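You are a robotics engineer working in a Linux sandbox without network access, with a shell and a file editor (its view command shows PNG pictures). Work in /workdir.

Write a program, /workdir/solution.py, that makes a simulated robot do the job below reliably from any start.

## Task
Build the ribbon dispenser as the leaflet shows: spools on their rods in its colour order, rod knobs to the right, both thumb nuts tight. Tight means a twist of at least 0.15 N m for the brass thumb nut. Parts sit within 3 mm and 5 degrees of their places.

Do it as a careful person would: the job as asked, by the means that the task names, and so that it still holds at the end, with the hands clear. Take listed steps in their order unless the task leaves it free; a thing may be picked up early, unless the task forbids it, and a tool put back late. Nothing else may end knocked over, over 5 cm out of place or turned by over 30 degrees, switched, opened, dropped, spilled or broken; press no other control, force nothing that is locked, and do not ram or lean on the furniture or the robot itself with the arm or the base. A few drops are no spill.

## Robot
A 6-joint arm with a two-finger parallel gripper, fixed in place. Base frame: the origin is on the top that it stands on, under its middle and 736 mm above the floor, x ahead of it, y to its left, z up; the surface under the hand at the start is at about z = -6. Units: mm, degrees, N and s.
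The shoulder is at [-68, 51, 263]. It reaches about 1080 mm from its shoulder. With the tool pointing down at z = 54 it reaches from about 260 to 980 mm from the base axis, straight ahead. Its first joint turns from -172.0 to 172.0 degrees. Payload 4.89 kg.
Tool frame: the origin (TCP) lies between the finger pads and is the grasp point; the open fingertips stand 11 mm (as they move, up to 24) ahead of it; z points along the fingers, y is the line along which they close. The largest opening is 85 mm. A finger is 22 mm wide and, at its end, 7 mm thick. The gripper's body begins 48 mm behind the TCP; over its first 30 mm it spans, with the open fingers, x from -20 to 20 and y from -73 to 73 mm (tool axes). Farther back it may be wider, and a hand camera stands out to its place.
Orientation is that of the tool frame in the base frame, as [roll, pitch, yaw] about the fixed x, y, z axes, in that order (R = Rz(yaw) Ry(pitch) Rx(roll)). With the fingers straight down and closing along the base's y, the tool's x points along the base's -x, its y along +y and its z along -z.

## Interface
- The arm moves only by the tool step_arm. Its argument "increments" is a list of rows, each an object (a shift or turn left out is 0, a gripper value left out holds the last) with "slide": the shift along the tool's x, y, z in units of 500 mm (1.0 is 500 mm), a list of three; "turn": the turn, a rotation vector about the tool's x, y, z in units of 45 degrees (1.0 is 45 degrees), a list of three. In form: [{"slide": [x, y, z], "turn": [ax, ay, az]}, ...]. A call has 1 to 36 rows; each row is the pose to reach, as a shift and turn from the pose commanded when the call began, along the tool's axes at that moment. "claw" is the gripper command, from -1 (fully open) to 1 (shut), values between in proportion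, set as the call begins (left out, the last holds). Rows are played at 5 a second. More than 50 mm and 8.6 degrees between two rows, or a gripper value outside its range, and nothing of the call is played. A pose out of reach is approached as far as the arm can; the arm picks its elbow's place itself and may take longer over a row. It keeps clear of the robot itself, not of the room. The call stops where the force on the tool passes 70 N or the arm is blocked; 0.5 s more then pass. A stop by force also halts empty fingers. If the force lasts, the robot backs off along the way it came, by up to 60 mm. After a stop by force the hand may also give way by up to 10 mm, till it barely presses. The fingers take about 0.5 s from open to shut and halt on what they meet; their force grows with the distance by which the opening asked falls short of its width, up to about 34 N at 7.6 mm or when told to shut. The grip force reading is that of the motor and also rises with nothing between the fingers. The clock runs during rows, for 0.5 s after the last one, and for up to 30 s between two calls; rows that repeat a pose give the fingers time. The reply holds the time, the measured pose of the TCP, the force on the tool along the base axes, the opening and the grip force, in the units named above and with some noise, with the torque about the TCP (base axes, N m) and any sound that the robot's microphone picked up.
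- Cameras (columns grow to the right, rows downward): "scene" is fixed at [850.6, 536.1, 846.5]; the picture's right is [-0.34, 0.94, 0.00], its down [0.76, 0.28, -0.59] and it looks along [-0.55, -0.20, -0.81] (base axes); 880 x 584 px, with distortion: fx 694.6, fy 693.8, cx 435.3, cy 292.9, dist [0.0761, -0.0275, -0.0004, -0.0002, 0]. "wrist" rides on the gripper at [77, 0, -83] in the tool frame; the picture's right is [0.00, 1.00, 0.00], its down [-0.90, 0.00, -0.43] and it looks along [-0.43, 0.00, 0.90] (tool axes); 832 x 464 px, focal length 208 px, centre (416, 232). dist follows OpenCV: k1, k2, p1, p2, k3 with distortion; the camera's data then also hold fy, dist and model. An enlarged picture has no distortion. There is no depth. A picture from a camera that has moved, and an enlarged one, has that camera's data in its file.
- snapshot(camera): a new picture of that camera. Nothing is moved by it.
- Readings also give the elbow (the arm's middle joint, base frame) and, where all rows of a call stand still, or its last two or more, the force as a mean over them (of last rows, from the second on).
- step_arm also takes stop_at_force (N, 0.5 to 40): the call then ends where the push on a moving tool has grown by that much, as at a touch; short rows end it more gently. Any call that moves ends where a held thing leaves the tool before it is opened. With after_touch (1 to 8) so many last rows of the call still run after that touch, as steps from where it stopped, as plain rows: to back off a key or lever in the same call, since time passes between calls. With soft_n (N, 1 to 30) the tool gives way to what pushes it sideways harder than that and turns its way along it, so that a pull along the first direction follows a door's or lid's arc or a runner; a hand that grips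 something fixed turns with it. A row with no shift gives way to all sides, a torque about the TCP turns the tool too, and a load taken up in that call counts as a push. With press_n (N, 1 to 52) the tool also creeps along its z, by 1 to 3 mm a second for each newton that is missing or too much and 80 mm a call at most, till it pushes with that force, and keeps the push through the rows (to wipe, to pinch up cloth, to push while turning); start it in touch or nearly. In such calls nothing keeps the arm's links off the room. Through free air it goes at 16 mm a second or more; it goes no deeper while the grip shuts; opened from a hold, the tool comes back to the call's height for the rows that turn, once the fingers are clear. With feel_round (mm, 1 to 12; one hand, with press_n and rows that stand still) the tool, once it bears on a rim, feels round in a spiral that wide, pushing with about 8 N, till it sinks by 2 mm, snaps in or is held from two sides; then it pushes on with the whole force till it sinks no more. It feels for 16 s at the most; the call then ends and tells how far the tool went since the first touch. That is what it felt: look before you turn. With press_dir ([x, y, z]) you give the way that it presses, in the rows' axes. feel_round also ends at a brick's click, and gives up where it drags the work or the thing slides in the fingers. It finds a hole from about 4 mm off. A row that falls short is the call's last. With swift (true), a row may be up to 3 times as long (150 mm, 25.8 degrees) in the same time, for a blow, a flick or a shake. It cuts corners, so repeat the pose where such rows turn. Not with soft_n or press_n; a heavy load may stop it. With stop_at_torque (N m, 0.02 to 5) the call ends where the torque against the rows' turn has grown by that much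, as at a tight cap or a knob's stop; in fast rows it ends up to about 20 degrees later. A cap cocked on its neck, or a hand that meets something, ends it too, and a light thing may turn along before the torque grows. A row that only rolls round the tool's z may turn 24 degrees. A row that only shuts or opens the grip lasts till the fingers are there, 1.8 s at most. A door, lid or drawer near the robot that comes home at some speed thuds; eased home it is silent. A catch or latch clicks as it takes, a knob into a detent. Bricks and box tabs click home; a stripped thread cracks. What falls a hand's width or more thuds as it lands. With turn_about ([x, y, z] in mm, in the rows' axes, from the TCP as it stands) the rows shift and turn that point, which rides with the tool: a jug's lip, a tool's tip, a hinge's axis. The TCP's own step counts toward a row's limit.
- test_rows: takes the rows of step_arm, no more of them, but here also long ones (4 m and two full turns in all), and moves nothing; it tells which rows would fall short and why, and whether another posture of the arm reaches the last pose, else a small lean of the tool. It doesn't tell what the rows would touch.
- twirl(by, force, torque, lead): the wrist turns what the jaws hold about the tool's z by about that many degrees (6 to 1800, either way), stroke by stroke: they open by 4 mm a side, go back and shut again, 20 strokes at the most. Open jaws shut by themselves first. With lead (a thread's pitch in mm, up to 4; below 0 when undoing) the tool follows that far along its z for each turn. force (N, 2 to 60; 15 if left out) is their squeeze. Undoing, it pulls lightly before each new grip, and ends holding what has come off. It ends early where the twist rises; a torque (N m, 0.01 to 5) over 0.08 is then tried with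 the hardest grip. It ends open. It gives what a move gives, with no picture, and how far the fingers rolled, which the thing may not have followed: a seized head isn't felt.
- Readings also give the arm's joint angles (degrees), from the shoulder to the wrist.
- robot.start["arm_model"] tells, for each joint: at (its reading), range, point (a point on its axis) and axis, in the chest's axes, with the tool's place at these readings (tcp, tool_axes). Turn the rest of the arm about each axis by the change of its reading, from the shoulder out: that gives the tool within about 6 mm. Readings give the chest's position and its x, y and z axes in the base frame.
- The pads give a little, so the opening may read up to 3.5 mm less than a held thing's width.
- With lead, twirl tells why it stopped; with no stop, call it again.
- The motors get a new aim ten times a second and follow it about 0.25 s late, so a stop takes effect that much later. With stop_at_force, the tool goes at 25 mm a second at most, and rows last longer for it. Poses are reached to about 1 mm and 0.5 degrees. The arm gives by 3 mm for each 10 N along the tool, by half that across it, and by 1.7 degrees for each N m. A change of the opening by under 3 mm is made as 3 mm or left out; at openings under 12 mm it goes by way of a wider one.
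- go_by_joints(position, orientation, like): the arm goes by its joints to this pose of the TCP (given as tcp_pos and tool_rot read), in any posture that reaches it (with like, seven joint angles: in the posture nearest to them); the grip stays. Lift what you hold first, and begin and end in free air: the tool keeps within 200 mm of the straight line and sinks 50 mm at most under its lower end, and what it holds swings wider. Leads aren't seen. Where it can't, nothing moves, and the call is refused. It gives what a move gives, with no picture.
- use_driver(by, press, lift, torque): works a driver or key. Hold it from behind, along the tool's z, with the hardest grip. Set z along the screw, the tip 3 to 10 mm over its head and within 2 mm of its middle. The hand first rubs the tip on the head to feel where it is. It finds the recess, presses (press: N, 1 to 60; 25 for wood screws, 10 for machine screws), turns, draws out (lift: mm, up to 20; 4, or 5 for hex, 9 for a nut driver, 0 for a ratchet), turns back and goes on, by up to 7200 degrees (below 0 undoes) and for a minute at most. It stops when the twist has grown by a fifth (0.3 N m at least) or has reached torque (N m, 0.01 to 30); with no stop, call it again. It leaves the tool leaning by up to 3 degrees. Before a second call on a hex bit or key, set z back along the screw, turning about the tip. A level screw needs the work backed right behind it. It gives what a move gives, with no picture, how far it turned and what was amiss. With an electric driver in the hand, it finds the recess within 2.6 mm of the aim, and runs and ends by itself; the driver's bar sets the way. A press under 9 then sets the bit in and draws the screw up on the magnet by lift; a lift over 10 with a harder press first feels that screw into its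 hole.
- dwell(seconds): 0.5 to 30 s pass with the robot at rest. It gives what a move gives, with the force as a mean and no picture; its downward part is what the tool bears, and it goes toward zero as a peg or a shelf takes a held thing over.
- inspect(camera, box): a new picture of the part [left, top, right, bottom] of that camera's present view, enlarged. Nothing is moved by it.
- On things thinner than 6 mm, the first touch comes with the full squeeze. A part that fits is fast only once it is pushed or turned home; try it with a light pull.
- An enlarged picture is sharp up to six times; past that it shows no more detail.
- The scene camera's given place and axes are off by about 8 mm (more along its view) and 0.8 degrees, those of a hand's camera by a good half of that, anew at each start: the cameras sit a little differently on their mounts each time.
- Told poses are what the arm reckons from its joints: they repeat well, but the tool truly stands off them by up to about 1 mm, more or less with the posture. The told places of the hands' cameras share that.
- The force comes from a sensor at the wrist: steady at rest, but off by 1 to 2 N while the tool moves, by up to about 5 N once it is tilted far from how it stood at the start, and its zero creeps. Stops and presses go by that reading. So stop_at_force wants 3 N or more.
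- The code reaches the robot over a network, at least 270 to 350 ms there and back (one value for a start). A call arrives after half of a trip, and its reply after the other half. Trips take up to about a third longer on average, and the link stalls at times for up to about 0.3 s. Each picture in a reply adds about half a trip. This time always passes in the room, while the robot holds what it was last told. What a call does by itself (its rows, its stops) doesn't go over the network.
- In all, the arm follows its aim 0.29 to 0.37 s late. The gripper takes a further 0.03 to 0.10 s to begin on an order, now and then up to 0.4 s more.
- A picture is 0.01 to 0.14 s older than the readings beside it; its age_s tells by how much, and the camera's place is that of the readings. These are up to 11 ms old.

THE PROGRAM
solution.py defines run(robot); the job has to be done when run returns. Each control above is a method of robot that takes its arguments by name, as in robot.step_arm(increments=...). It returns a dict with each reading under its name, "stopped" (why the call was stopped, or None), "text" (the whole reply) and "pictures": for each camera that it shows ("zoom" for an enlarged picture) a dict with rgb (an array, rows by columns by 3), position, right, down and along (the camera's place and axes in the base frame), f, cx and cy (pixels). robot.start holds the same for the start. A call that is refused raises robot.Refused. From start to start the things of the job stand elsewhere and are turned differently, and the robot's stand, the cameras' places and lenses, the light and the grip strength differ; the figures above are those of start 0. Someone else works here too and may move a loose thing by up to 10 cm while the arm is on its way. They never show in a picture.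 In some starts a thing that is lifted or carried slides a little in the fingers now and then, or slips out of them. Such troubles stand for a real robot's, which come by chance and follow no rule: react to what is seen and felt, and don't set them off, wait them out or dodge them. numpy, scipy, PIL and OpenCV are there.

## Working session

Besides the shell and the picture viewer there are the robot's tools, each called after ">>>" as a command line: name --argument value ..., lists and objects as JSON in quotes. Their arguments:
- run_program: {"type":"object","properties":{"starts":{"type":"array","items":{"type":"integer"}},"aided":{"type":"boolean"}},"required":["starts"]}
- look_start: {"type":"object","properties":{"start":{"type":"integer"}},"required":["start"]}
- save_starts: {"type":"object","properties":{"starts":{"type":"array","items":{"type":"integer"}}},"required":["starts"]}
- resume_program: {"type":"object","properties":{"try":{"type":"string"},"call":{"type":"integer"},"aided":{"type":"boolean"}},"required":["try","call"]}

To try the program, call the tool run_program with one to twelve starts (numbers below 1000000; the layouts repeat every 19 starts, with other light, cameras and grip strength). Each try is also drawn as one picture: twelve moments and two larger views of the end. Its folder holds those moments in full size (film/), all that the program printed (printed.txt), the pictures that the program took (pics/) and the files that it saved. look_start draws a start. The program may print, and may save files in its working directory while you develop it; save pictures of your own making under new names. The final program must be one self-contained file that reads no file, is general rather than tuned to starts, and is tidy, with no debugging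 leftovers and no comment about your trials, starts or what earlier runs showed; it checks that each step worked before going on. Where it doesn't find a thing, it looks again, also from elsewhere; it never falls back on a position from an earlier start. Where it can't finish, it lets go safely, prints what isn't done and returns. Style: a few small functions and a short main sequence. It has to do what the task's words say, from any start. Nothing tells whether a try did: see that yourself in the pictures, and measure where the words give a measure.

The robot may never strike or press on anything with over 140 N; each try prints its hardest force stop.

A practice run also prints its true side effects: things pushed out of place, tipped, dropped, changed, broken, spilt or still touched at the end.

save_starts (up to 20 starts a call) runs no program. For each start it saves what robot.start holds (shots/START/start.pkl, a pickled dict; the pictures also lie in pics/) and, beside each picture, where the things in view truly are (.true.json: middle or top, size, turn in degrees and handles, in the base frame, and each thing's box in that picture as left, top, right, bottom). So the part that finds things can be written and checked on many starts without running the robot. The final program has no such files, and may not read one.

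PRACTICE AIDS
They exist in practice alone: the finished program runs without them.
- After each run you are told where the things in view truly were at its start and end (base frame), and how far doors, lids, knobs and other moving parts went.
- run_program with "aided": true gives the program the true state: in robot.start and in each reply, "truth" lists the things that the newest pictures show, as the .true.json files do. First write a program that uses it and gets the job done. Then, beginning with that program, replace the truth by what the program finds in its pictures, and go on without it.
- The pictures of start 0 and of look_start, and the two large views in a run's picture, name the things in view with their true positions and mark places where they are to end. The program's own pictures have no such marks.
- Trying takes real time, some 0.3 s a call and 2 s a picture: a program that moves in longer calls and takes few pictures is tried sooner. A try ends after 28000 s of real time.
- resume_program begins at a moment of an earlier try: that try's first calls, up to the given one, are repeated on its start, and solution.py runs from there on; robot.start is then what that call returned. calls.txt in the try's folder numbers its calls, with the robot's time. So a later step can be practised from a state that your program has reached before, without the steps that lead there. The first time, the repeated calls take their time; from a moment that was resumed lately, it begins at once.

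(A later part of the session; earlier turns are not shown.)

```bash
cd /workdir && wc -l src/*.py && cat tools/build.sh && cat src/a_geometry.py src/b_shapes.py
```

```text
   67 src/a_geometry.py
  276 src/b_shapes.py
  270 src/c_vision.py
  146 src/d_arm.py
  170 src/e_bench.py
  241 src/f_handling.py
  227 src/g_steps.py
  127 src/x_debug.py
 1524 total
#!/bin/bash
cd /workdir; if [ "$1" = final ]; then cat src/[a-w]_*.py > solution.py; else cat src/[a-x]_*.py > solution.py; fi; python3 -m pyflakes solution.py 2>/dev/null; python3 -c "import solution"; rm -rf __pycache__; wc -l solution.py
"""Builds the ribbon dispenser as its leaflet shows.

Parts are found by matching their edges in pictures. Poses are 4 x 4 matrices in the robot's base
frame (mm, degrees). The dispenser's own frame lies under the middle of its base, with x to the
right and y to the back.
"""
import itertools
from collections import Counter, namedtuple
from contextlib import suppress
from dataclasses import dataclass

import cv2
import numpy as np
from numpy.linalg import inv, norm
from scipy.optimize import least_squares
from scipy.spatial.transform import Rotation


# ---------------------------------------------------------------- poses

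def shift(x=0.0, y=0.0, z=0.0):
    pose = np.eye(4)
    pose[:3, 3] = x, y, z
    return pose


def turn(x=0.0, y=0.0, z=0.0):
    """A turn by the rotation vector (x, y, z)."""
    pose = np.eye(4)
    pose[:3, :3] = Rotation.from_rotvec([x, y, z], degrees=True).as_matrix()
    return pose


def offset(six):
    """The pose, or poses, of three shifts and a rotation vector."""
    six = np.asarray(six, float)
    pose = np.tile(np.eye(4), six.shape[:-1] + (1, 1))
    pose[..., :3, :3] = Rotation.from_rotvec(six[..., 3:], degrees=True).as_matrix()
    pose[..., :3, 3] = six[..., :3]
    return pose


def between(a, b):
    """The three shifts and the rotation vector that lead from a to b, in a's axes."""
    step = inv(a) @ b
    return np.r_[step[:3, 3], Rotation.from_matrix(step[:3, :3]).as_rotvec(degrees=True)]


def apply(pose, points):
    return np.asarray(points) @ pose[:3, :3].T + pose[:3, 3]


def unit(vectors):
    return vectors / (norm(vectors, axis=-1, keepdims=True) + 1e-9)


def wrap(angle):
    return (angle + 180) % 360 - 180


def bearing(vector):
    return np.degrees(np.arctan2(vector[1], vector[0]))


def apart(a, b):
    """The level distance between two poses."""
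    return norm(a[:2, 3] - b[:2, 3])


# ---------------------------------------------------------------- shapes
# A shape is a table of points on edges: place, direction, the normals of the two faces that meet
# there and, for the outline of a round shaft, its signed radius.

def edge(a, b, face=(0, 0, 1), other=(0, 0, 1), radius=0.0):
    a, b = np.array(a, float), np.array(b, float)
    count = max(1, round(norm(b - a) / 4))
    return np.array([np.r_[a + (b - a) * (i + 0.5) / count, unit(b - a), face, other, radius]
                     for i in range(count)])


def outline(corners, z, up=1, sides=False):
    """A closed line, counter-clockwise, on a face that looks up or down."""
    rows = []
    for a, b in zip(corners, np.roll(corners, -1, 0)):
        other = unit(np.array([b[1] - a[1], a[0] - b[0], 0])) if sides else (0, 0, up)
        rows.append(edge((*a, z), (*b, z), (0, 0, up), other))
    return np.vstack(rows)


def prism(corners, low, high):
    return np.vstack([outline(corners, high, 1, True), outline(corners, low, -1, True)])


def circle(radius, x=0.0, y=0.0):
    angles = np.linspace(0, 2 * np.pi, 8 + 4 * int(radius / 3), endpoint=False)
    return np.c_[np.cos(angles), np.sin(angles)] * radius / np.cos(angles[1] / 2) + (x, y)


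def rectangle(length, width, x=0.0, y=0.0):
    return np.array([(-1, -1), (1, -1), (1, 1), (-1, 1)]) * (length / 2, width / 2) + (x, y)


def moved(shape, pose):
    turned = (shape[:, 3:12].reshape(-1, 3) @ pose[:3, :3].T).reshape(-1, 9)
    return np.c_[apply(pose, shape[:, :3]), turned, shape[:, 12]]


def block(xs, ys, zs):
    return np.array(list(itertools.product(xs, ys, zs)), float)


def distances(points, pose, half):
    """How far points lie outside a solid: a box, or a cylinder where two of its half sizes are equal."""
    local = abs(apply(inv(pose), points))
    pair = [axis for axis in range(3) if half.count(half[axis]) == 2]
    if pair:
        local[..., pair] = norm(local[..., pair], axis=-1, keepdims=True)
    return (local - half).max(-1)


def body_points(half):
    """Points all through a solid."""
    points = block(*(np.linspace(-size, size, 2 * int(size / 8) + 3) for size in half))
    return points[distances(points, np.eye(4), half) < 2]


def base_shape():
    slots = [outline(rectangle(9.3, 81.7, x, 17), 21.2) for x in (-40.5, 40.5)]
    collars = [outline(circle(7, x, -70), 30) for x in (-50, 50)]
    return np.vstack([outline(rectangle(149.7, 180), 21.2), *slots, *collars])


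def panel_shape():
    half = [(58, 14), (58, 49), (48, 59), (38.5, 59), (35.5, 56), (35.5, 40), (24.5, 40), (24.5, 56), (21.5, 59)]
    profile = np.array(half + [(-x, z) for x, z in half[::-1]]) - (0, 29.5)
    ridges = [edge((x, -4, z), (x, 4, z)) for x, z in profile if z > 15]
    faces = moved(prism(profile, -4, 4), turn(x=90))
    return np.vstack([faces[(faces[:, 2] > 0) | (abs(faces[:, 0]) > 40)], *ridges * 3])


def spool_shape():
    rings = [outline(circle(r), 11.5 * up, up) for r in (23.7, 11, 6.3) for up in (1, -1)]
    flanges = [outline(circle(26), z, 0, True) for z in (-9.4, 9.4)]
    return np.vstack([prism(circle(26), -11, 11), *rings, *flanges])


def rod_shape():
    both = (0, 0, 1), (0, 0, -1)
    shaft = [edge((-42, 0, 0), (56, 0, 0), *both, radius) for radius in (5, -5)]
    knob = [edge((-64, 0, 0), (-48, 0, 0), *both, radius) for radius in (8.3, -8.3)]
    ends = np.vstack([prism(circle(8.1), -66.4, -45.9), *[outline(circle(2.3), 67, 1, True)] * 3])
    return np.vstack([*shaft, *knob * 3, moved(ends, turn(y=90))])


def bar_shape():
    edges = prism(rectangle(127.2, 19.3), -4.5, 4.5)
    holes = [outline(circle(4, x), 4.5 * up, up) for x in (-50, 50) for up in (1, -1)]
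    return np.vstack([edges, *[edges[abs(edges[:, 4]) > 0.5], *holes] * 2])


def nut_shape():
    holes = [outline(circle(3.05), 7.5 * up, up) for up in (1, -1)]
    return np.vstack([prism(circle(12.4), -7.5, 7.5), *holes * 2])


# ---------------------------------------------------------------- the hand

def pointing(heading, lean=0.0):
    """Fingers down, camera towards heading; a positive lean tips the hand away from the camera's side."""
    return turn(z=heading) @ turn(x=180) @ turn(y=lean)


def fingertip(opening):
    """How far the fingertips stand ahead of the TCP."""
    return np.sqrt(57.15 ** 2 - (opening / 2 - 6) ** 2) - 33


def finger_solids(opening):
    """The corners of the pads, fingers and links, in the tool frame."""
    half, tip = opening / 2, fingertip(opening)
    pad = block((-11, 11), (half - 0.8, half + 7.5), (tip - 38, tip))
    finger = block((-8, 8), (half, half + 14), (tip - 48, tip - 9))
    links = np.vstack([block((-19.5, 19.5), (half, half + 31), (tip - 56, tip - 38)),
                       block((-19.5, 19.5), (6, 45 + half * 0.65), (-85,))])
    return [solid * (1, side, 1) for solid in (pad, finger, links) for side in (1, -1)]


def hand_points(opening):
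    """Points all over the fingers, the hand's body, its camera and the wrist, in the tool frame."""
    rest = [block((-38, 38), (-38, 38), (-78, -125)), block((-55, -33), (-18, 18), (-85, -122)),
            block((64, 98), (-12, 12), (-85, -118)), block((-50, 50), (-50, 50), (-125, -200, -290))]
    return np.vstack([np.linspace(a, b, 5) for solid in finger_solids(opening) + rest
                      for a, b in itertools.combinations(solid, 2)])


# ---------------------------------------------------------------- the kit
# Colour tests take hue, saturation and brightness at a kind's spots, for one pose or many.

RIBBONS = {"red": (0, 0.64), "yellow": (49, 0.65), "teal": (188, 0.61),
           "blue": (225, 0.62), "purple": (263, 0.46), "pink": (334, 0.34)}


def in_picture(hue, saturation, brightness):
    return brightness.min(-1) > 0


def ribbon_gaps(hue, saturation):
    """How unlike each of the ribbons these colours are."""
    return np.array([np.median(np.hypot(wrap(hue - tone), 80 * (saturation - depth)), -1)
                     for tone, depth in RIBBONS.values()])


def ribbon(hue, saturation, brightness):
    return ribbon_gaps(hue, saturation).min(0) < 20


def green(hue, saturation, brightness):
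    return ((abs(hue - 160) < 32) & (saturation > 0.12) & (saturation < 0.5)).mean(-1) > 0.8


def steel(hue, saturation, brightness):
    return (saturation < np.where(hue < 180, 0.2, 0.42)).mean(-1) > 0.7


def steel_with_knob(hue, saturation, brightness):
    dark_knob = np.sort(brightness[..., :6])[..., 4] < 0.48 * brightness[..., 6:].max(-1)
    return dark_knob & in_picture(hue, saturation, brightness) & steel(hue, saturation, brightness)


# A way of lying: its pose over the board, and how far a first guess at it may be off, in the part's axes.
Rest = namedtuple("Rest", "pose play", defaults=[(4, 2.5, 0, 0, 0, 2)])
# A way of holding: the tool's pose, the width held, the opening on the way there and the pose in which
# it puts the part down. A grip with which the part cannot be fitted names the one to take then.
Grip = namedtuple("Grip", "tool width opening put_down then", defaults=[None])
Part = namedtuple("Part", "name kind pose play", defaults=[(1.5, 1.5, 1.5, 1, 1, 1)])


@dataclass(eq=False)
class Kind:
    """What is known of one kind of part, in a frame at its middle."""
    name: str
    shape: np.ndarray
    half: tuple                 # half its size
    spots: np.ndarray           # where its colours are read
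    looks: object               # the test of those colours
    twins: list                 # the turns that leave it as it is
    rests: list                 # how it is laid out
    tilts: tuple = ()           # about its x, at which to look for it once it has fallen
    grips: tuple = ()
    support: float = 0.55       # the share of its edges that a picture has to show
    rack: tuple = None          # half the size of the rack on which it is laid out


def upright(width, depth):
    """A grip from above, with the fingertips this far under the part's middle."""
    return shift(z=fingertip(width) - depth) @ pointing(0)


def slanted(width, depth):
    """A grip that lets the hand give the part a quarter turn, with the pads' corners this far under its middle."""
    return shift(z=-depth) @ pointing(0, 45) @ shift(11, 0, -fingertip(width))


def symmetries(step, flips=(0, 180)):
    return [turn(z=angle) @ turn(x=flip) for angle in range(0, 360, step) for flip in flips]


def slid(grip, *places):
    """A grip, shifted to other places along the part, for when its own is in the way."""
    return [grip._replace(tool=shift(x) @ grip.tool, then=grip.then or grip) for x in places]


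def panel_grips():
    top = Grip(shift(z=29.5) @ pointing(0), 8, 30, shift(z=29.5))
    corner = top._replace(tool=shift(-22, 0, 18) @ pointing(0, 45))
    raising = Grip(turn(x=-90) @ slanted(59, 2.3), 59, 76, shift(z=58) @ turn(y=90) @ turn(x=90), then=corner)
    flat = Grip(turn(x=-90) @ upright(59, 2.3), 59, 72, shift(z=4) @ turn(x=90), then=raising)
    return top, corner, raising, flat, *slid(top, -48), *slid(corner, -34), *slid(flat, -30, 30)


def spool_grips():
    rim = Grip(turn(y=-90) @ upright(52, 6), 52, 72, shift(z=26) @ turn(y=90))
    raising = Grip(slanted(52, 8), 52, 68, rim.put_down, then=rim)
    flat = Grip(upright(52, 4), 52, 62, shift(z=11), then=raising)
    faces = Grip(turn(y=-90) @ turn(z=90) @ upright(22, 0), 22, 34, rim.put_down, then=rim)
    return rim, raising, faces, flat


def rod_grips():
    deep = Grip(shift(-56) @ pointing(0, 20) @ shift(-3, 0, 8 - fingertip(17)), 17, 32, shift(z=7) @ turn(y=1.8))
    shallow = deep._replace(tool=deep.tool @ shift(2, 0, -5), opening=28)
    shaft = Grip(upright(10, 4), 10, 24, deep.put_down, then=shallow)
    return deep, shallow, shaft, *slid(shaft, -28, 35)


def bar_grips():
    flat = Grip(upright(20, 3), 20, 34, shift(z=4.5))
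    tipping = Grip(turn(x=-90) @ upright(9, -1), 9, 24, shift(z=10.5) @ turn(x=50), then=flat)
    return flat, *slid(flat, -28, -55), tipping, *slid(tipping, -35, 35)


def nut_grips():
    top = Grip(upright(26, 1.5), 26, 42, shift(z=7.5))
    return top, Grip(shift(-5) @ slanted(26, 5), 26, 40, top.put_down, then=top)


BASE = Kind("base", base_shape(), (75, 90, 22), np.zeros((1, 3)), in_picture, [np.eye(4)],
            [Rest(shift(z=z)) for z in (-9, 0, 9)])
PANEL = Kind("panel", panel_shape(), (58, 4, 29.5), block((-45, -15, 0, 15, 45), (0,), (20,)), green,
             symmetries(180, (0,)), [Rest(shift(z=31.5))], (0, 30, 55, 75, 90, 110, 130), panel_grips(),
             support=0.42, rack=(50, 15, 16))
SPOOL = Kind("spool", spool_shape(), (26, 26, 11), np.pad(circle(3) * 5, ((0, 0), (0, 1))), ribbon, symmetries(10),
             [Rest(shift(z=11), (2.5, 2.5, 2, 6, 6, 0)), Rest(shift(z=26) @ turn(y=90), (0, 6, 2.5, 5, 0, 0))],
             (0, 25, 50, 70, 90), spool_grips())
ROD = Kind("rod", rod_shape(), (67, 8.5, 8.5),
           np.vstack([block((-62, -56, -50), (-4, 4), (2,)), block((-75, -60, -45), (-16, 16), (0,)),
                      block(range(-35, 60, 12), (0,), (2,))]), steel_with_knob,
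           [turn(x=angle) for angle in (0, -25, 25)], [Rest(shift(z=17))], (0,), rod_grips(),
           support=0.5, rack=(42, 20, 19))
BAR = Kind("bar", bar_shape(), (64, 10, 4.5), block((-36, -12, 12, 36), (-4, 4), (0,)), steel, symmetries(180),
           [Rest(shift(z=16.5))], (0, 35, 65, 90), bar_grips(), support=0.6, rack=(42, 20, 19))
NUT = Kind("nut", nut_shape(), (13, 13, 7.5), np.zeros((1, 3)), in_picture, symmetries(10),
           [Rest(shift(z=7.5))], (0, 40, 90), nut_grips())
KINDS = {kind.name: kind for kind in (PANEL, SPOOL, ROD, BAR, NUT)}


def fallen_rests(kind):
    """How a part may lie once it has fallen: on the board, or on top of something."""
    points = body_points(kind.half)
    return [Rest(shift(z=floor - apply(turn(x=tilt), points)[:, 2].min()) @ turn(x=tilt), (4, 4, 4, 7, 7, 7))
            for tilt in kind.tilts for floor in (0, 14, 28, 48)]


def squared(kind, pose):
    """A round part's pose, turned about its axis till its y is level; an axis all but upright or level is made so."""
    if kind is ROD:
        return pose @ turn(x=-np.degrees(np.arctan2(pose[2, 1], pose[2, 2])))
    if kind not in (SPOOL, NUT):
        return pose
    tilt = np.degrees(np.arctan2(norm(pose[:2, 2]), pose[2, 2]))
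    square = 90 * round(tilt / 90)
    level_y = turn(z=bearing(pose[:, 2])) @ turn(y=square if abs(tilt - square) < 5 else tilt)
    return shift(*pose[:3, 3]) @ level_y
```

```bash
cd /workdir && cat src/e_bench.py src/f_handling.py
```

```text
# ---------------------------------------------------------------- the bench

TRAVEL_HEIGHT = 150.0
LOOKOUTS = (-190, -30), (0, -100), (190, -30), (290, -110), (290, 40), (0, 40), (-260, 20), (-230, -150)
STUDS = shift(-50, -70), shift(50, -70)
LEAFLET = shift(0, 330), (260, 150, 270)


def gaze(target, distance, lean, swing=0.0):
    """A tool pose from which the camera has a target in view."""
    return shift(*target[:3, 3]) @ pointing(homeward(target) + swing, lean) @ shift(0.6 * lean - 35, 0, 83 - distance)


class Bench:
    """What the robot knows of the work: where the dispenser and the parts are, and what the hand holds."""

    def __init__(self, robot):
        self.arm = Arm(robot)
        self.board = self.base = None       # the dispenser's frame, as first seen and now
        self.loose, self.racks = [], []
        self.built = []                     # parts with their poses in the dispenser's frame
        self.held = None
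        self.lost = {}                      # by name, where a part was last if it fell or was missed
        self.failed_grips = []              # tool poses
        self.overview = None

    def on_board(self, pose):
        return shift(*pose[:2, 3], self.board[2, 3]) @ turn(z=bearing(pose[:, 0]))

    def over_base(self, points):
        return (abs(apply(inv(self.base), points)[..., :2]) < BASE.half[:2]).all(-1).any()

    def parts(self):
        """All parts that are not in the hand."""
        return self.loose + [part._replace(pose=self.base @ part.pose) for part in self.built]

    def solids(self):
        return [(part.pose, part.kind.half) for part in self.parts()]

    def clearance(self, points, own=None):
        """How near points come to anything but the board, and the part and rack at own."""
        solids = [solid for solid in self.solids() + self.racks if own is None or apart(solid[0], own) > 8]
        solids += [(self.base, BASE.half), (self.board @ LEAFLET[0], LEAFLET[1])]
        solids += [(self.base @ stud, (5, 5, 50)) for stud in STUDS]
        return min(distances(points, *solid).min() for solid in solids)

    def could_lie(self, part):
        """Tells whether a part would neither float nor be sunk into something."""
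        points = apply(part.pose, body_points(part.kind.half))
        gaps = self.clearance(points, part.pose), points[:, 2].min() - self.board[2, 3]
        return min(gaps) > -12 and min(*gaps, self.clearance(points)) < 6 or self.over_base(points)

    def look(self, middle, half):
        view = self.arm.look(middle, half)
        view.screens = self.solids()
        return view

    def travel(self, goal, **options):
        """Goes up, across and down to a goal."""
        height = max(self.board[2, 3] + TRAVEL_HEIGHT, min(self.arm.aim[2, 3], goal[2, 3]))
        first, last = (shift(z=max(height - pose[2, 3], 0)) @ pose for pose in (self.arm.aim, goal))
        self.arm.move(first, first, last, last, goal, **options)

    def look_down(self, ground, reach, *ways):
        """A view of the board from the first of these distances and leans that is in reach, if any is."""
        for goal in filter(self.arm.can_reach, (gaze(ground, *way) for way in ways)):
            self.travel(goal, opening=85)
            return self.arm.look(ground, (reach, reach, 0))
        return None

    def sight_base(self):
        """Finds the base roughly with the scene camera, and takes the hand over it, high above the leaflet."""
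        height, width = self.arm.robot.start["pictures"]["scene"]["rgb"].shape[:2]
        self.arm.move(shift(z=380 - self.arm.aim[2, 3]) @ self.arm.aim, opening=85)
        for swing in (0, 35, -70):
            self.arm.move(turn(z=swing) @ self.arm.aim)
            view = View(self.arm.robot.inspect(camera="scene", box=[0, 0, width, height])["pictures"]["zoom"])
            share, pose = find_base(view, np.array([400.0, 0, 0]), 600, (5, 5, 6, 0, 0, 2))
            if share > 0.8:
                self.board = self.base = pose
                return self.arm.move(shift(z=380 - pose[2, 3]) @ gaze(pose, 83, 0, -90))
        raise Trouble("the base is not in sight")

    def calibrate(self):
        """Finds the base and the true mount of the hand's camera from five views of the base."""
        middle, views, poses = self.base @ shift(z=22), [], []
        for lean, swing in ((0, -90), (35, -90), (0, 0), (35, 90), (0, 90)):
            self.arm.move(gaze(middle, 200, lean, swing))
            views.append(self.arm.look(middle, (130, 130, 0)))
            share, pose = find_base(views[-1], self.base[:3, 3], 120, (5, 5, 8, 1, 1, 2))
            if share < 0.6:
                raise Trouble("the base is not where it was seen")
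            poses.append(pose)
        terms = np.vstack([np.c_[np.eye(3), -view.pose[:3, :3]] for view in views])
        places = np.linalg.lstsq(terms, np.concatenate([pose[:3, 3] for pose in poses]), rcond=None)[0]
        for view in views:
            view.pose = view.pose @ shift(*places[3:])
        pose = refine(views, BASE.shape, shift(*places[:3]) @ turn(z=bearing(poses[-1][:, 0])),
                      (5, 5, 5, 0, 0, 2), (4, 2, 1, 0.7), mount_spread=(5, 5, 5, 1, 1, 1))
        if min(support(view, BASE.shape, pose) for view in views) < 0.72:
            self.base = self.on_board(poses[-1])
            raise Trouble("the views of the base do not agree")
        self.board = self.base = pose
        self.arm.mount = inv(views[0].told) @ views[0].pose

    def look_at_base(self):
        """Measures the base afresh, as it is loose."""
        view = self.look(self.base @ shift(z=22), (115, 135, 0))
        if self.held:
            view.screens.append((self.arm.pose @ self.held.pose, self.held.part.kind.half))
        share, pose = fit(view, BASE.shape, self.on_board(self.base), (1.5, 1.5, 0.2, 0, 0, 0.7))
        if share < 0.6:
            view.screens = []
            share, pose = find_base(view, self.on_board(self.base)[:3, 3], 120, (3, 3, 3, 0, 0, 2))
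            if share > 0.5:
                self.base = self.on_board(pose)
            raise Trouble("the base is not where it was")
        self.base = pose

    def survey(self, spot):
        """Looks down on a spot; notes and returns the loose parts round it."""
        ground = self.on_board(spot)
        view = self.look_down(ground, 185, (340, 15), (300, 0), (280, 30), (260, -15))
        if not view:
            return []
        seen = [part for part in find_parts(view, ground[:3, 3], 180) if not self.over_base(part.pose[:3, 3])]

        def outdated(old):
            gone = apart(old.pose, ground) < 150 and view.shows(apply(old.pose, old.kind.shape[:, :3])).all()
            return gone or any(apart(old.pose, new.pose) < 22 or old.name == new.name in RIBBONS for new in seen)

        self.loose, self.overview = seen + [part for part in self.loose if not outdated(part)], view
        return seen

    def examine(self, name, spot, others):
        """Looks from two sides for a part that may lie in any way near a spot; notes and returns it."""
        ground = self.on_board(spot)
        views = [self.look_down(ground, 130, *ways) for ways in (((260, 5), (240, -15)), ((260, 30), (240, 35, 90)))]
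        if not all(views):
            return None
        for view in views:
            view.screens = [(self.base @ part.pose, part.kind.half) for part in self.built]
        part = next(filter(self.could_lie, find_fallen(views, name, spot, ground[:3, 3], others)), None)
        if part:
            self.loose = [old for old in self.loose if old.name != name or apart(old.pose, part.pose) > 22]
            self.lost[name] = part.pose
        return part

    def locate(self, name):
        """Looks for a part where it was last seen, then all over the board."""
        known = sorted((part.pose for part in self.loose if part.name == name), key=lambda pose: apart(pose, self.base))
        lookouts = [self.board @ shift(*place) for place in LOOKOUTS]
        others = [self.base @ part.pose for part in self.built if part.name == name]
        if name not in self.lost:
            for spot in known + lookouts:
                found = [part for part in self.survey(spot) if part.name == name]
                if found:
                    return min(found, key=lambda part: apart(part.pose, spot))
        else:
            known, others = [self.lost[name]], others + known
        for spot in known + lookouts:
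            hints = [part.pose for part in self.survey(spot)
                     if part.name == name and all(apart(part.pose, other) > 15 for other in others)]
            for place in hints + [spot]:
                part = self.examine(name, place, others)
                if part:
                    return part
        raise Trouble("the part is not to be found")


# ---------------------------------------------------------------- handling

# The part as it lay, the grip on it, its pose in the tool frame and its edges as the camera sees them.
Hold = namedtuple("Hold", "part grip pose edges")


def is_handy(tool):
    """Tells whether the arm's joints have some play left at a tool pose."""
    return abs(heading_and_tilt(tool)[0] - homeward(tool)) < 160 and apart(uncramped(shift(z=-12) @ tool), tool) == 0


def best_reachable(arm, choices):
    """Of (merit, tool pose, choice) entries, the best choice that the arm reaches."""
    for _, tool, choice in best_first(entry for entry in choices if is_handy(entry[1]))[:80]:
        if arm.can_reach(shift(z=TRAVEL_HEIGHT) @ tool, shift(z=-10) @ tool):
            return choice
    raise Trouble("there is no room for the hand")


def regrips(grip):
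    return 1 + regrips(grip.then) if grip.then else 0


def choose_grip(bench, part, grips, heading):
    """The grip on a part that has room, is quick to use and lies near a heading, with the part's turn for it."""
    choices = []
    for rank, grip in enumerate(grips):
        hand = np.vstack([hand_points(grip.opening), hand_points(grip.width + 2)])
        effort = min(4 * rank, 4 + rank / 2) + 5 * regrips(grip)
        for twin in part.kind.twins:
            tool = part.pose @ twin @ grip.tool
            points = apply(tool, hand)
            if tool[2, 2] < -0.47 and points[:, 2].min() > bench.board[2, 3] - 1:
                room = bench.clearance(points, part.pose)
                detour = abs(wrap(heading_and_tilt(tool)[0] - bearing(bench.base[:, 0]) - heading))
                failures = sum(norm(between(tool, earlier)) < 15 for earlier in bench.failed_grips)
                merit = min(4 * room, room + 6, 14) - effort - detour / 60 - 12 * abs(tool[2, 1]) - 8 * failures
                if room > -6:
                    choices.append((merit, tool, (grip, twin)))
    return best_reachable(bench.arm, choices)


def free_place(bench, kind, source, grip):
    """A pose in front of the base to put a part down at, with room for this grip and the next."""
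    following, body = grip.then or grip, body_points(kind.half)
    points = np.vstack([body, *(apply(each.tool, hand_points(each.opening)) for each in (grip, following))])
    choices = []
    for x, y, heading in itertools.product(range(-240, 241, 20), range(-150, -49, 20), range(0, 360, 45)):
        pose = bench.board @ shift(x, y) @ turn(z=heading) @ grip.put_down
        if apart(pose, source) < 300 and is_handy(pose @ following.tool) and bench.clearance(apply(pose, body), source) > 8:
            room = bench.clearance(apply(pose, points), source)
            way = apart(pose, source) + abs(x) + 2 * norm(between(source, pose)[3:])
            seen = bench.overview.shows(apply(pose, body)).all()
            if room > 4:
                choices.append((min(room, 12) + 10 * seen - way / 60, pose @ grip.tool, pose))
    return best_reachable(bench.arm, choices)


def hover_over(bench, part, grip, twin):
    """Holds the open hand over a part; returns the part's pose, turned for the grip, as seen from there."""
    kind, pose, turned = part.kind, part.pose, part.pose @ twin
    bench.travel(shift(z=55) @ turned @ grip.tool, opening=grip.opening)
    for _ in range(4):
        share, seen = fit(bench.look(pose, np.add(kind.half, 25)), kind.shape, pose, part.play)
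        if share < 0.55:
            break
        turned = min((squared(kind, seen) @ each for each in kind.twins), key=lambda new: norm(between(turned, new)[3:]))
        if apart(seen, pose) < 3:
            return turned
        pose = seen
        bench.arm.move(shift(z=55) @ turned @ grip.tool)
    raise Trouble("the part is not where it was")


def pick(bench, part, grip, twin):
    """Takes hold of a part, and notes how it looks in the fingers."""
    arm, shape = bench.arm, part.kind.shape
    bench.loose, bench.lost[part.name] = [other for other in bench.loose if other is not part], part.pose
    pose = hover_over(bench, part, grip, twin)
    bench.failed_grips.append(pose @ grip.tool)
    arm.move(shift(z=50) @ pose @ grip.tool)
    arm.move_exactly(pose @ grip.tool)
    arm.grip(0)
    slack = between(arm.pose, pose @ grip.tool) * (1, 0, 1, 0, 1, 0)
    held = bench.held = Hold(part._replace(pose=pose), grip, offset(slack) @ inv(grip.tool), shape)
    view = view_of_held(bench)
    share, seen = fit(view, shape, arm.pose @ held.pose, (0.7,) * 6)
    if share < 0.4:
        part_with(bench)
        raise Trouble("the part sits amiss in the fingers")
    bench.failed_grips.pop()
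    centred = shift(y=(inv(arm.pose) @ seen - held.pose)[1, 3]) @ held.pose
    bench.held = held._replace(pose=centred, edges=trace(view, shape, seen, arm.pose @ centred))


def part_with(bench):
    """Notes that the held part no longer goes with the hand."""
    if bench.held:
        bench.lost[bench.held.part.name], bench.held = bench.arm.pose @ bench.held.pose, None


def still_holding(bench):
    if bench.held and abs(bench.arm.opening - bench.held.grip.width) > 3.5:
        part_with(bench)
    return bench.held is not None


def view_of_held(bench):
    if not still_holding(bench):
        raise Trouble("the part is not in the fingers")
    return bench.arm.look(bench.arm.pose @ bench.held.pose, np.add(bench.held.part.kind.half, 15))


def look_at_held(bench):
    """Measures how far the part has slid in the fingers."""
    view, tool, held = view_of_held(bench), bench.arm.pose, bench.held
    shape = moved(held.edges, held.pose)
    share, pose = fit(view, shape, tool, (0, 0.3, 0, 0, 0, 0))
    slid_share, slid_pose = fit(view, shape, tool, (4, 0.3, 4, 0, 5, 0))
    if slid_share > share + 0.06:
        share, pose = slid_share, slid_pose
    if share < 0.45:
        raise Trouble("the part has slid too far in the fingers")
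    bench.held = held._replace(pose=inv(tool) @ pose @ held.pose)


def low_route(bench, goal):
    """A straight way to a goal, lifted no more than it takes for the hand and its load to clear things."""
    load = apply(bench.held.pose, body_points(bench.held.part.kind.half))
    points = np.vstack([hand_points(bench.arm.opening), load])

    def is_clear(pose):
        placed = apply(pose, points)
        return min(bench.clearance(placed), placed[:, 2].min() - bench.board[2, 3]) > 6

    poses = [bench.arm.aim] + line_of_poses(bench.arm.aim, goal, 15)
    lifts = [next((z for z in range(0, 150, 4) if is_clear(shift(z=z) @ pose)), 150) for pose in poses]
    lifts = [min(max(lifts[:index + 3]), max(lifts[max(index - 2, 0):])) for index in range(len(lifts))]
    route = [shift(z=z) @ pose for z, pose in zip(lifts, poses)]
    return [route[0], *route, route[-1], goal]


def carry(bench, pose):
    """Takes the held part to a pose in free air, and looks how it then sits in the fingers."""
    goal = pose @ inv(bench.held.pose)
    route = low_route(bench, goal)
    if bench.arm.can_reach(*route):
        bench.arm.move(*route, step=16)
    else:
        bench.travel(goal, step=25)
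    look_at_held(bench)


def guide(bench, pose):
    """Takes the held part a short way, gently."""
    bench.arm.move_exactly(pose @ inv(bench.held.pose))


def height_over(bench, pose):
    if not still_holding(bench):
        raise Trouble("the part is not in the fingers")
    return (bench.arm.pose @ bench.held.pose - pose)[2, 3]


def lower(bench, pose, force):
    """Lowers the held part till it touches; tells how far it then is above a pose."""
    if not bench.arm.go(shift(z=-5 - force / 2) @ pose @ inv(bench.held.pose), step=2, stop_at_force=force):
        raise Trouble("nothing is felt under the part")
    return height_over(bench, pose)


def insert(bench, pose, depth, force):
    """Lets the held part down into or onto what takes it, feeling round if it catches."""
    arm = bench.arm
    guide(bench, shift(z=depth + 3) @ pose)
    if lower(bench, pose, force) > 2.5:
        arm.play(np.zeros((2, 6)), press_n=force, feel_round=3, press_dir=(-arm.aim[2, :3]).tolist())
        arm.aim = arm.pose
        if height_over(bench, pose) > 2.5:
            raise Trouble("the part does not go in")


def release(bench, spread=8):
    """Opens the fingers a little and draws them back."""
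    arm = bench.arm
    arm.grip(min(arm.opening + spread, 85))
    part_with(bench)
    arm.move(arm.aim @ shift(z=-60), step=12)


def put_down(bench, pose):
    carry(bench, shift(z=21) @ pose)
    insert(bench, pose, 18, 4)
    release(bench, 14)


def take(bench, part, heading):
    """Gets a part into a grip in which it can be fitted, putting it down in between if need be."""
    grip, twin = choose_grip(bench, part, part.kind.grips, heading)
    while grip.then:
        pose = free_place(bench, part.kind, part.pose @ twin, grip)
        pick(bench, part, grip, twin)
        put_down(bench, pose)
        level = 1 - abs(pose[2, :3])
        part = part._replace(pose=pose, play=np.r_[5 * level, 3 - 3 * level].round())
        grip, twin = choose_grip(bench, part, [grip.then], heading)
    pick(bench, part, grip, twin)


def misfit(bench, part):
    """How far the camera sees a part from its place, along the dispenser's axes; infinite if it is not seen."""
    pose = bench.base @ part.pose
    view = bench.look(pose, np.add(part.kind.half, 25))
    share, seen = fit(view, part.kind.shape, pose, (*1.5 - 1.2 * abs(pose[2, :3]), 0.7, 0.7, 0.7))
    return (inv(bench.base) @ seen - part.pose)[:3, 3] if share > 0.4 else np.full(3, np.inf)


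def confirm(bench, part):
    """Counts a part as built if it is seen at its place, from here or else from above."""
    bench.lost[part.name] = bench.base @ part.pose
    if norm(misfit(bench, part)) > 3.5:
        bench.travel(gaze(bench.base @ part.pose, 170, 10), opening=85)
        bench.look_at_base()
        if norm(misfit(bench, part)) > 3.5:
            raise Trouble(f"the {part.kind.name} does not sit at its place")
    bench.built.append(part)
    del bench.lost[part.name]


def let_go(bench):
    """Puts what the hand holds back where it lay, or else beside the base, and draws the hand back."""
    with suppress(Trouble):
        if still_holding(bench):
            kind, pose = bench.held.part.kind, bench.held.part.pose
            if bench.over_base(apply(pose, body_points(kind.half))):
                pose = free_place(bench, kind, pose, bench.held.grip)
            return put_down(bench, pose)
    with suppress(Trouble):
        release(bench)
```

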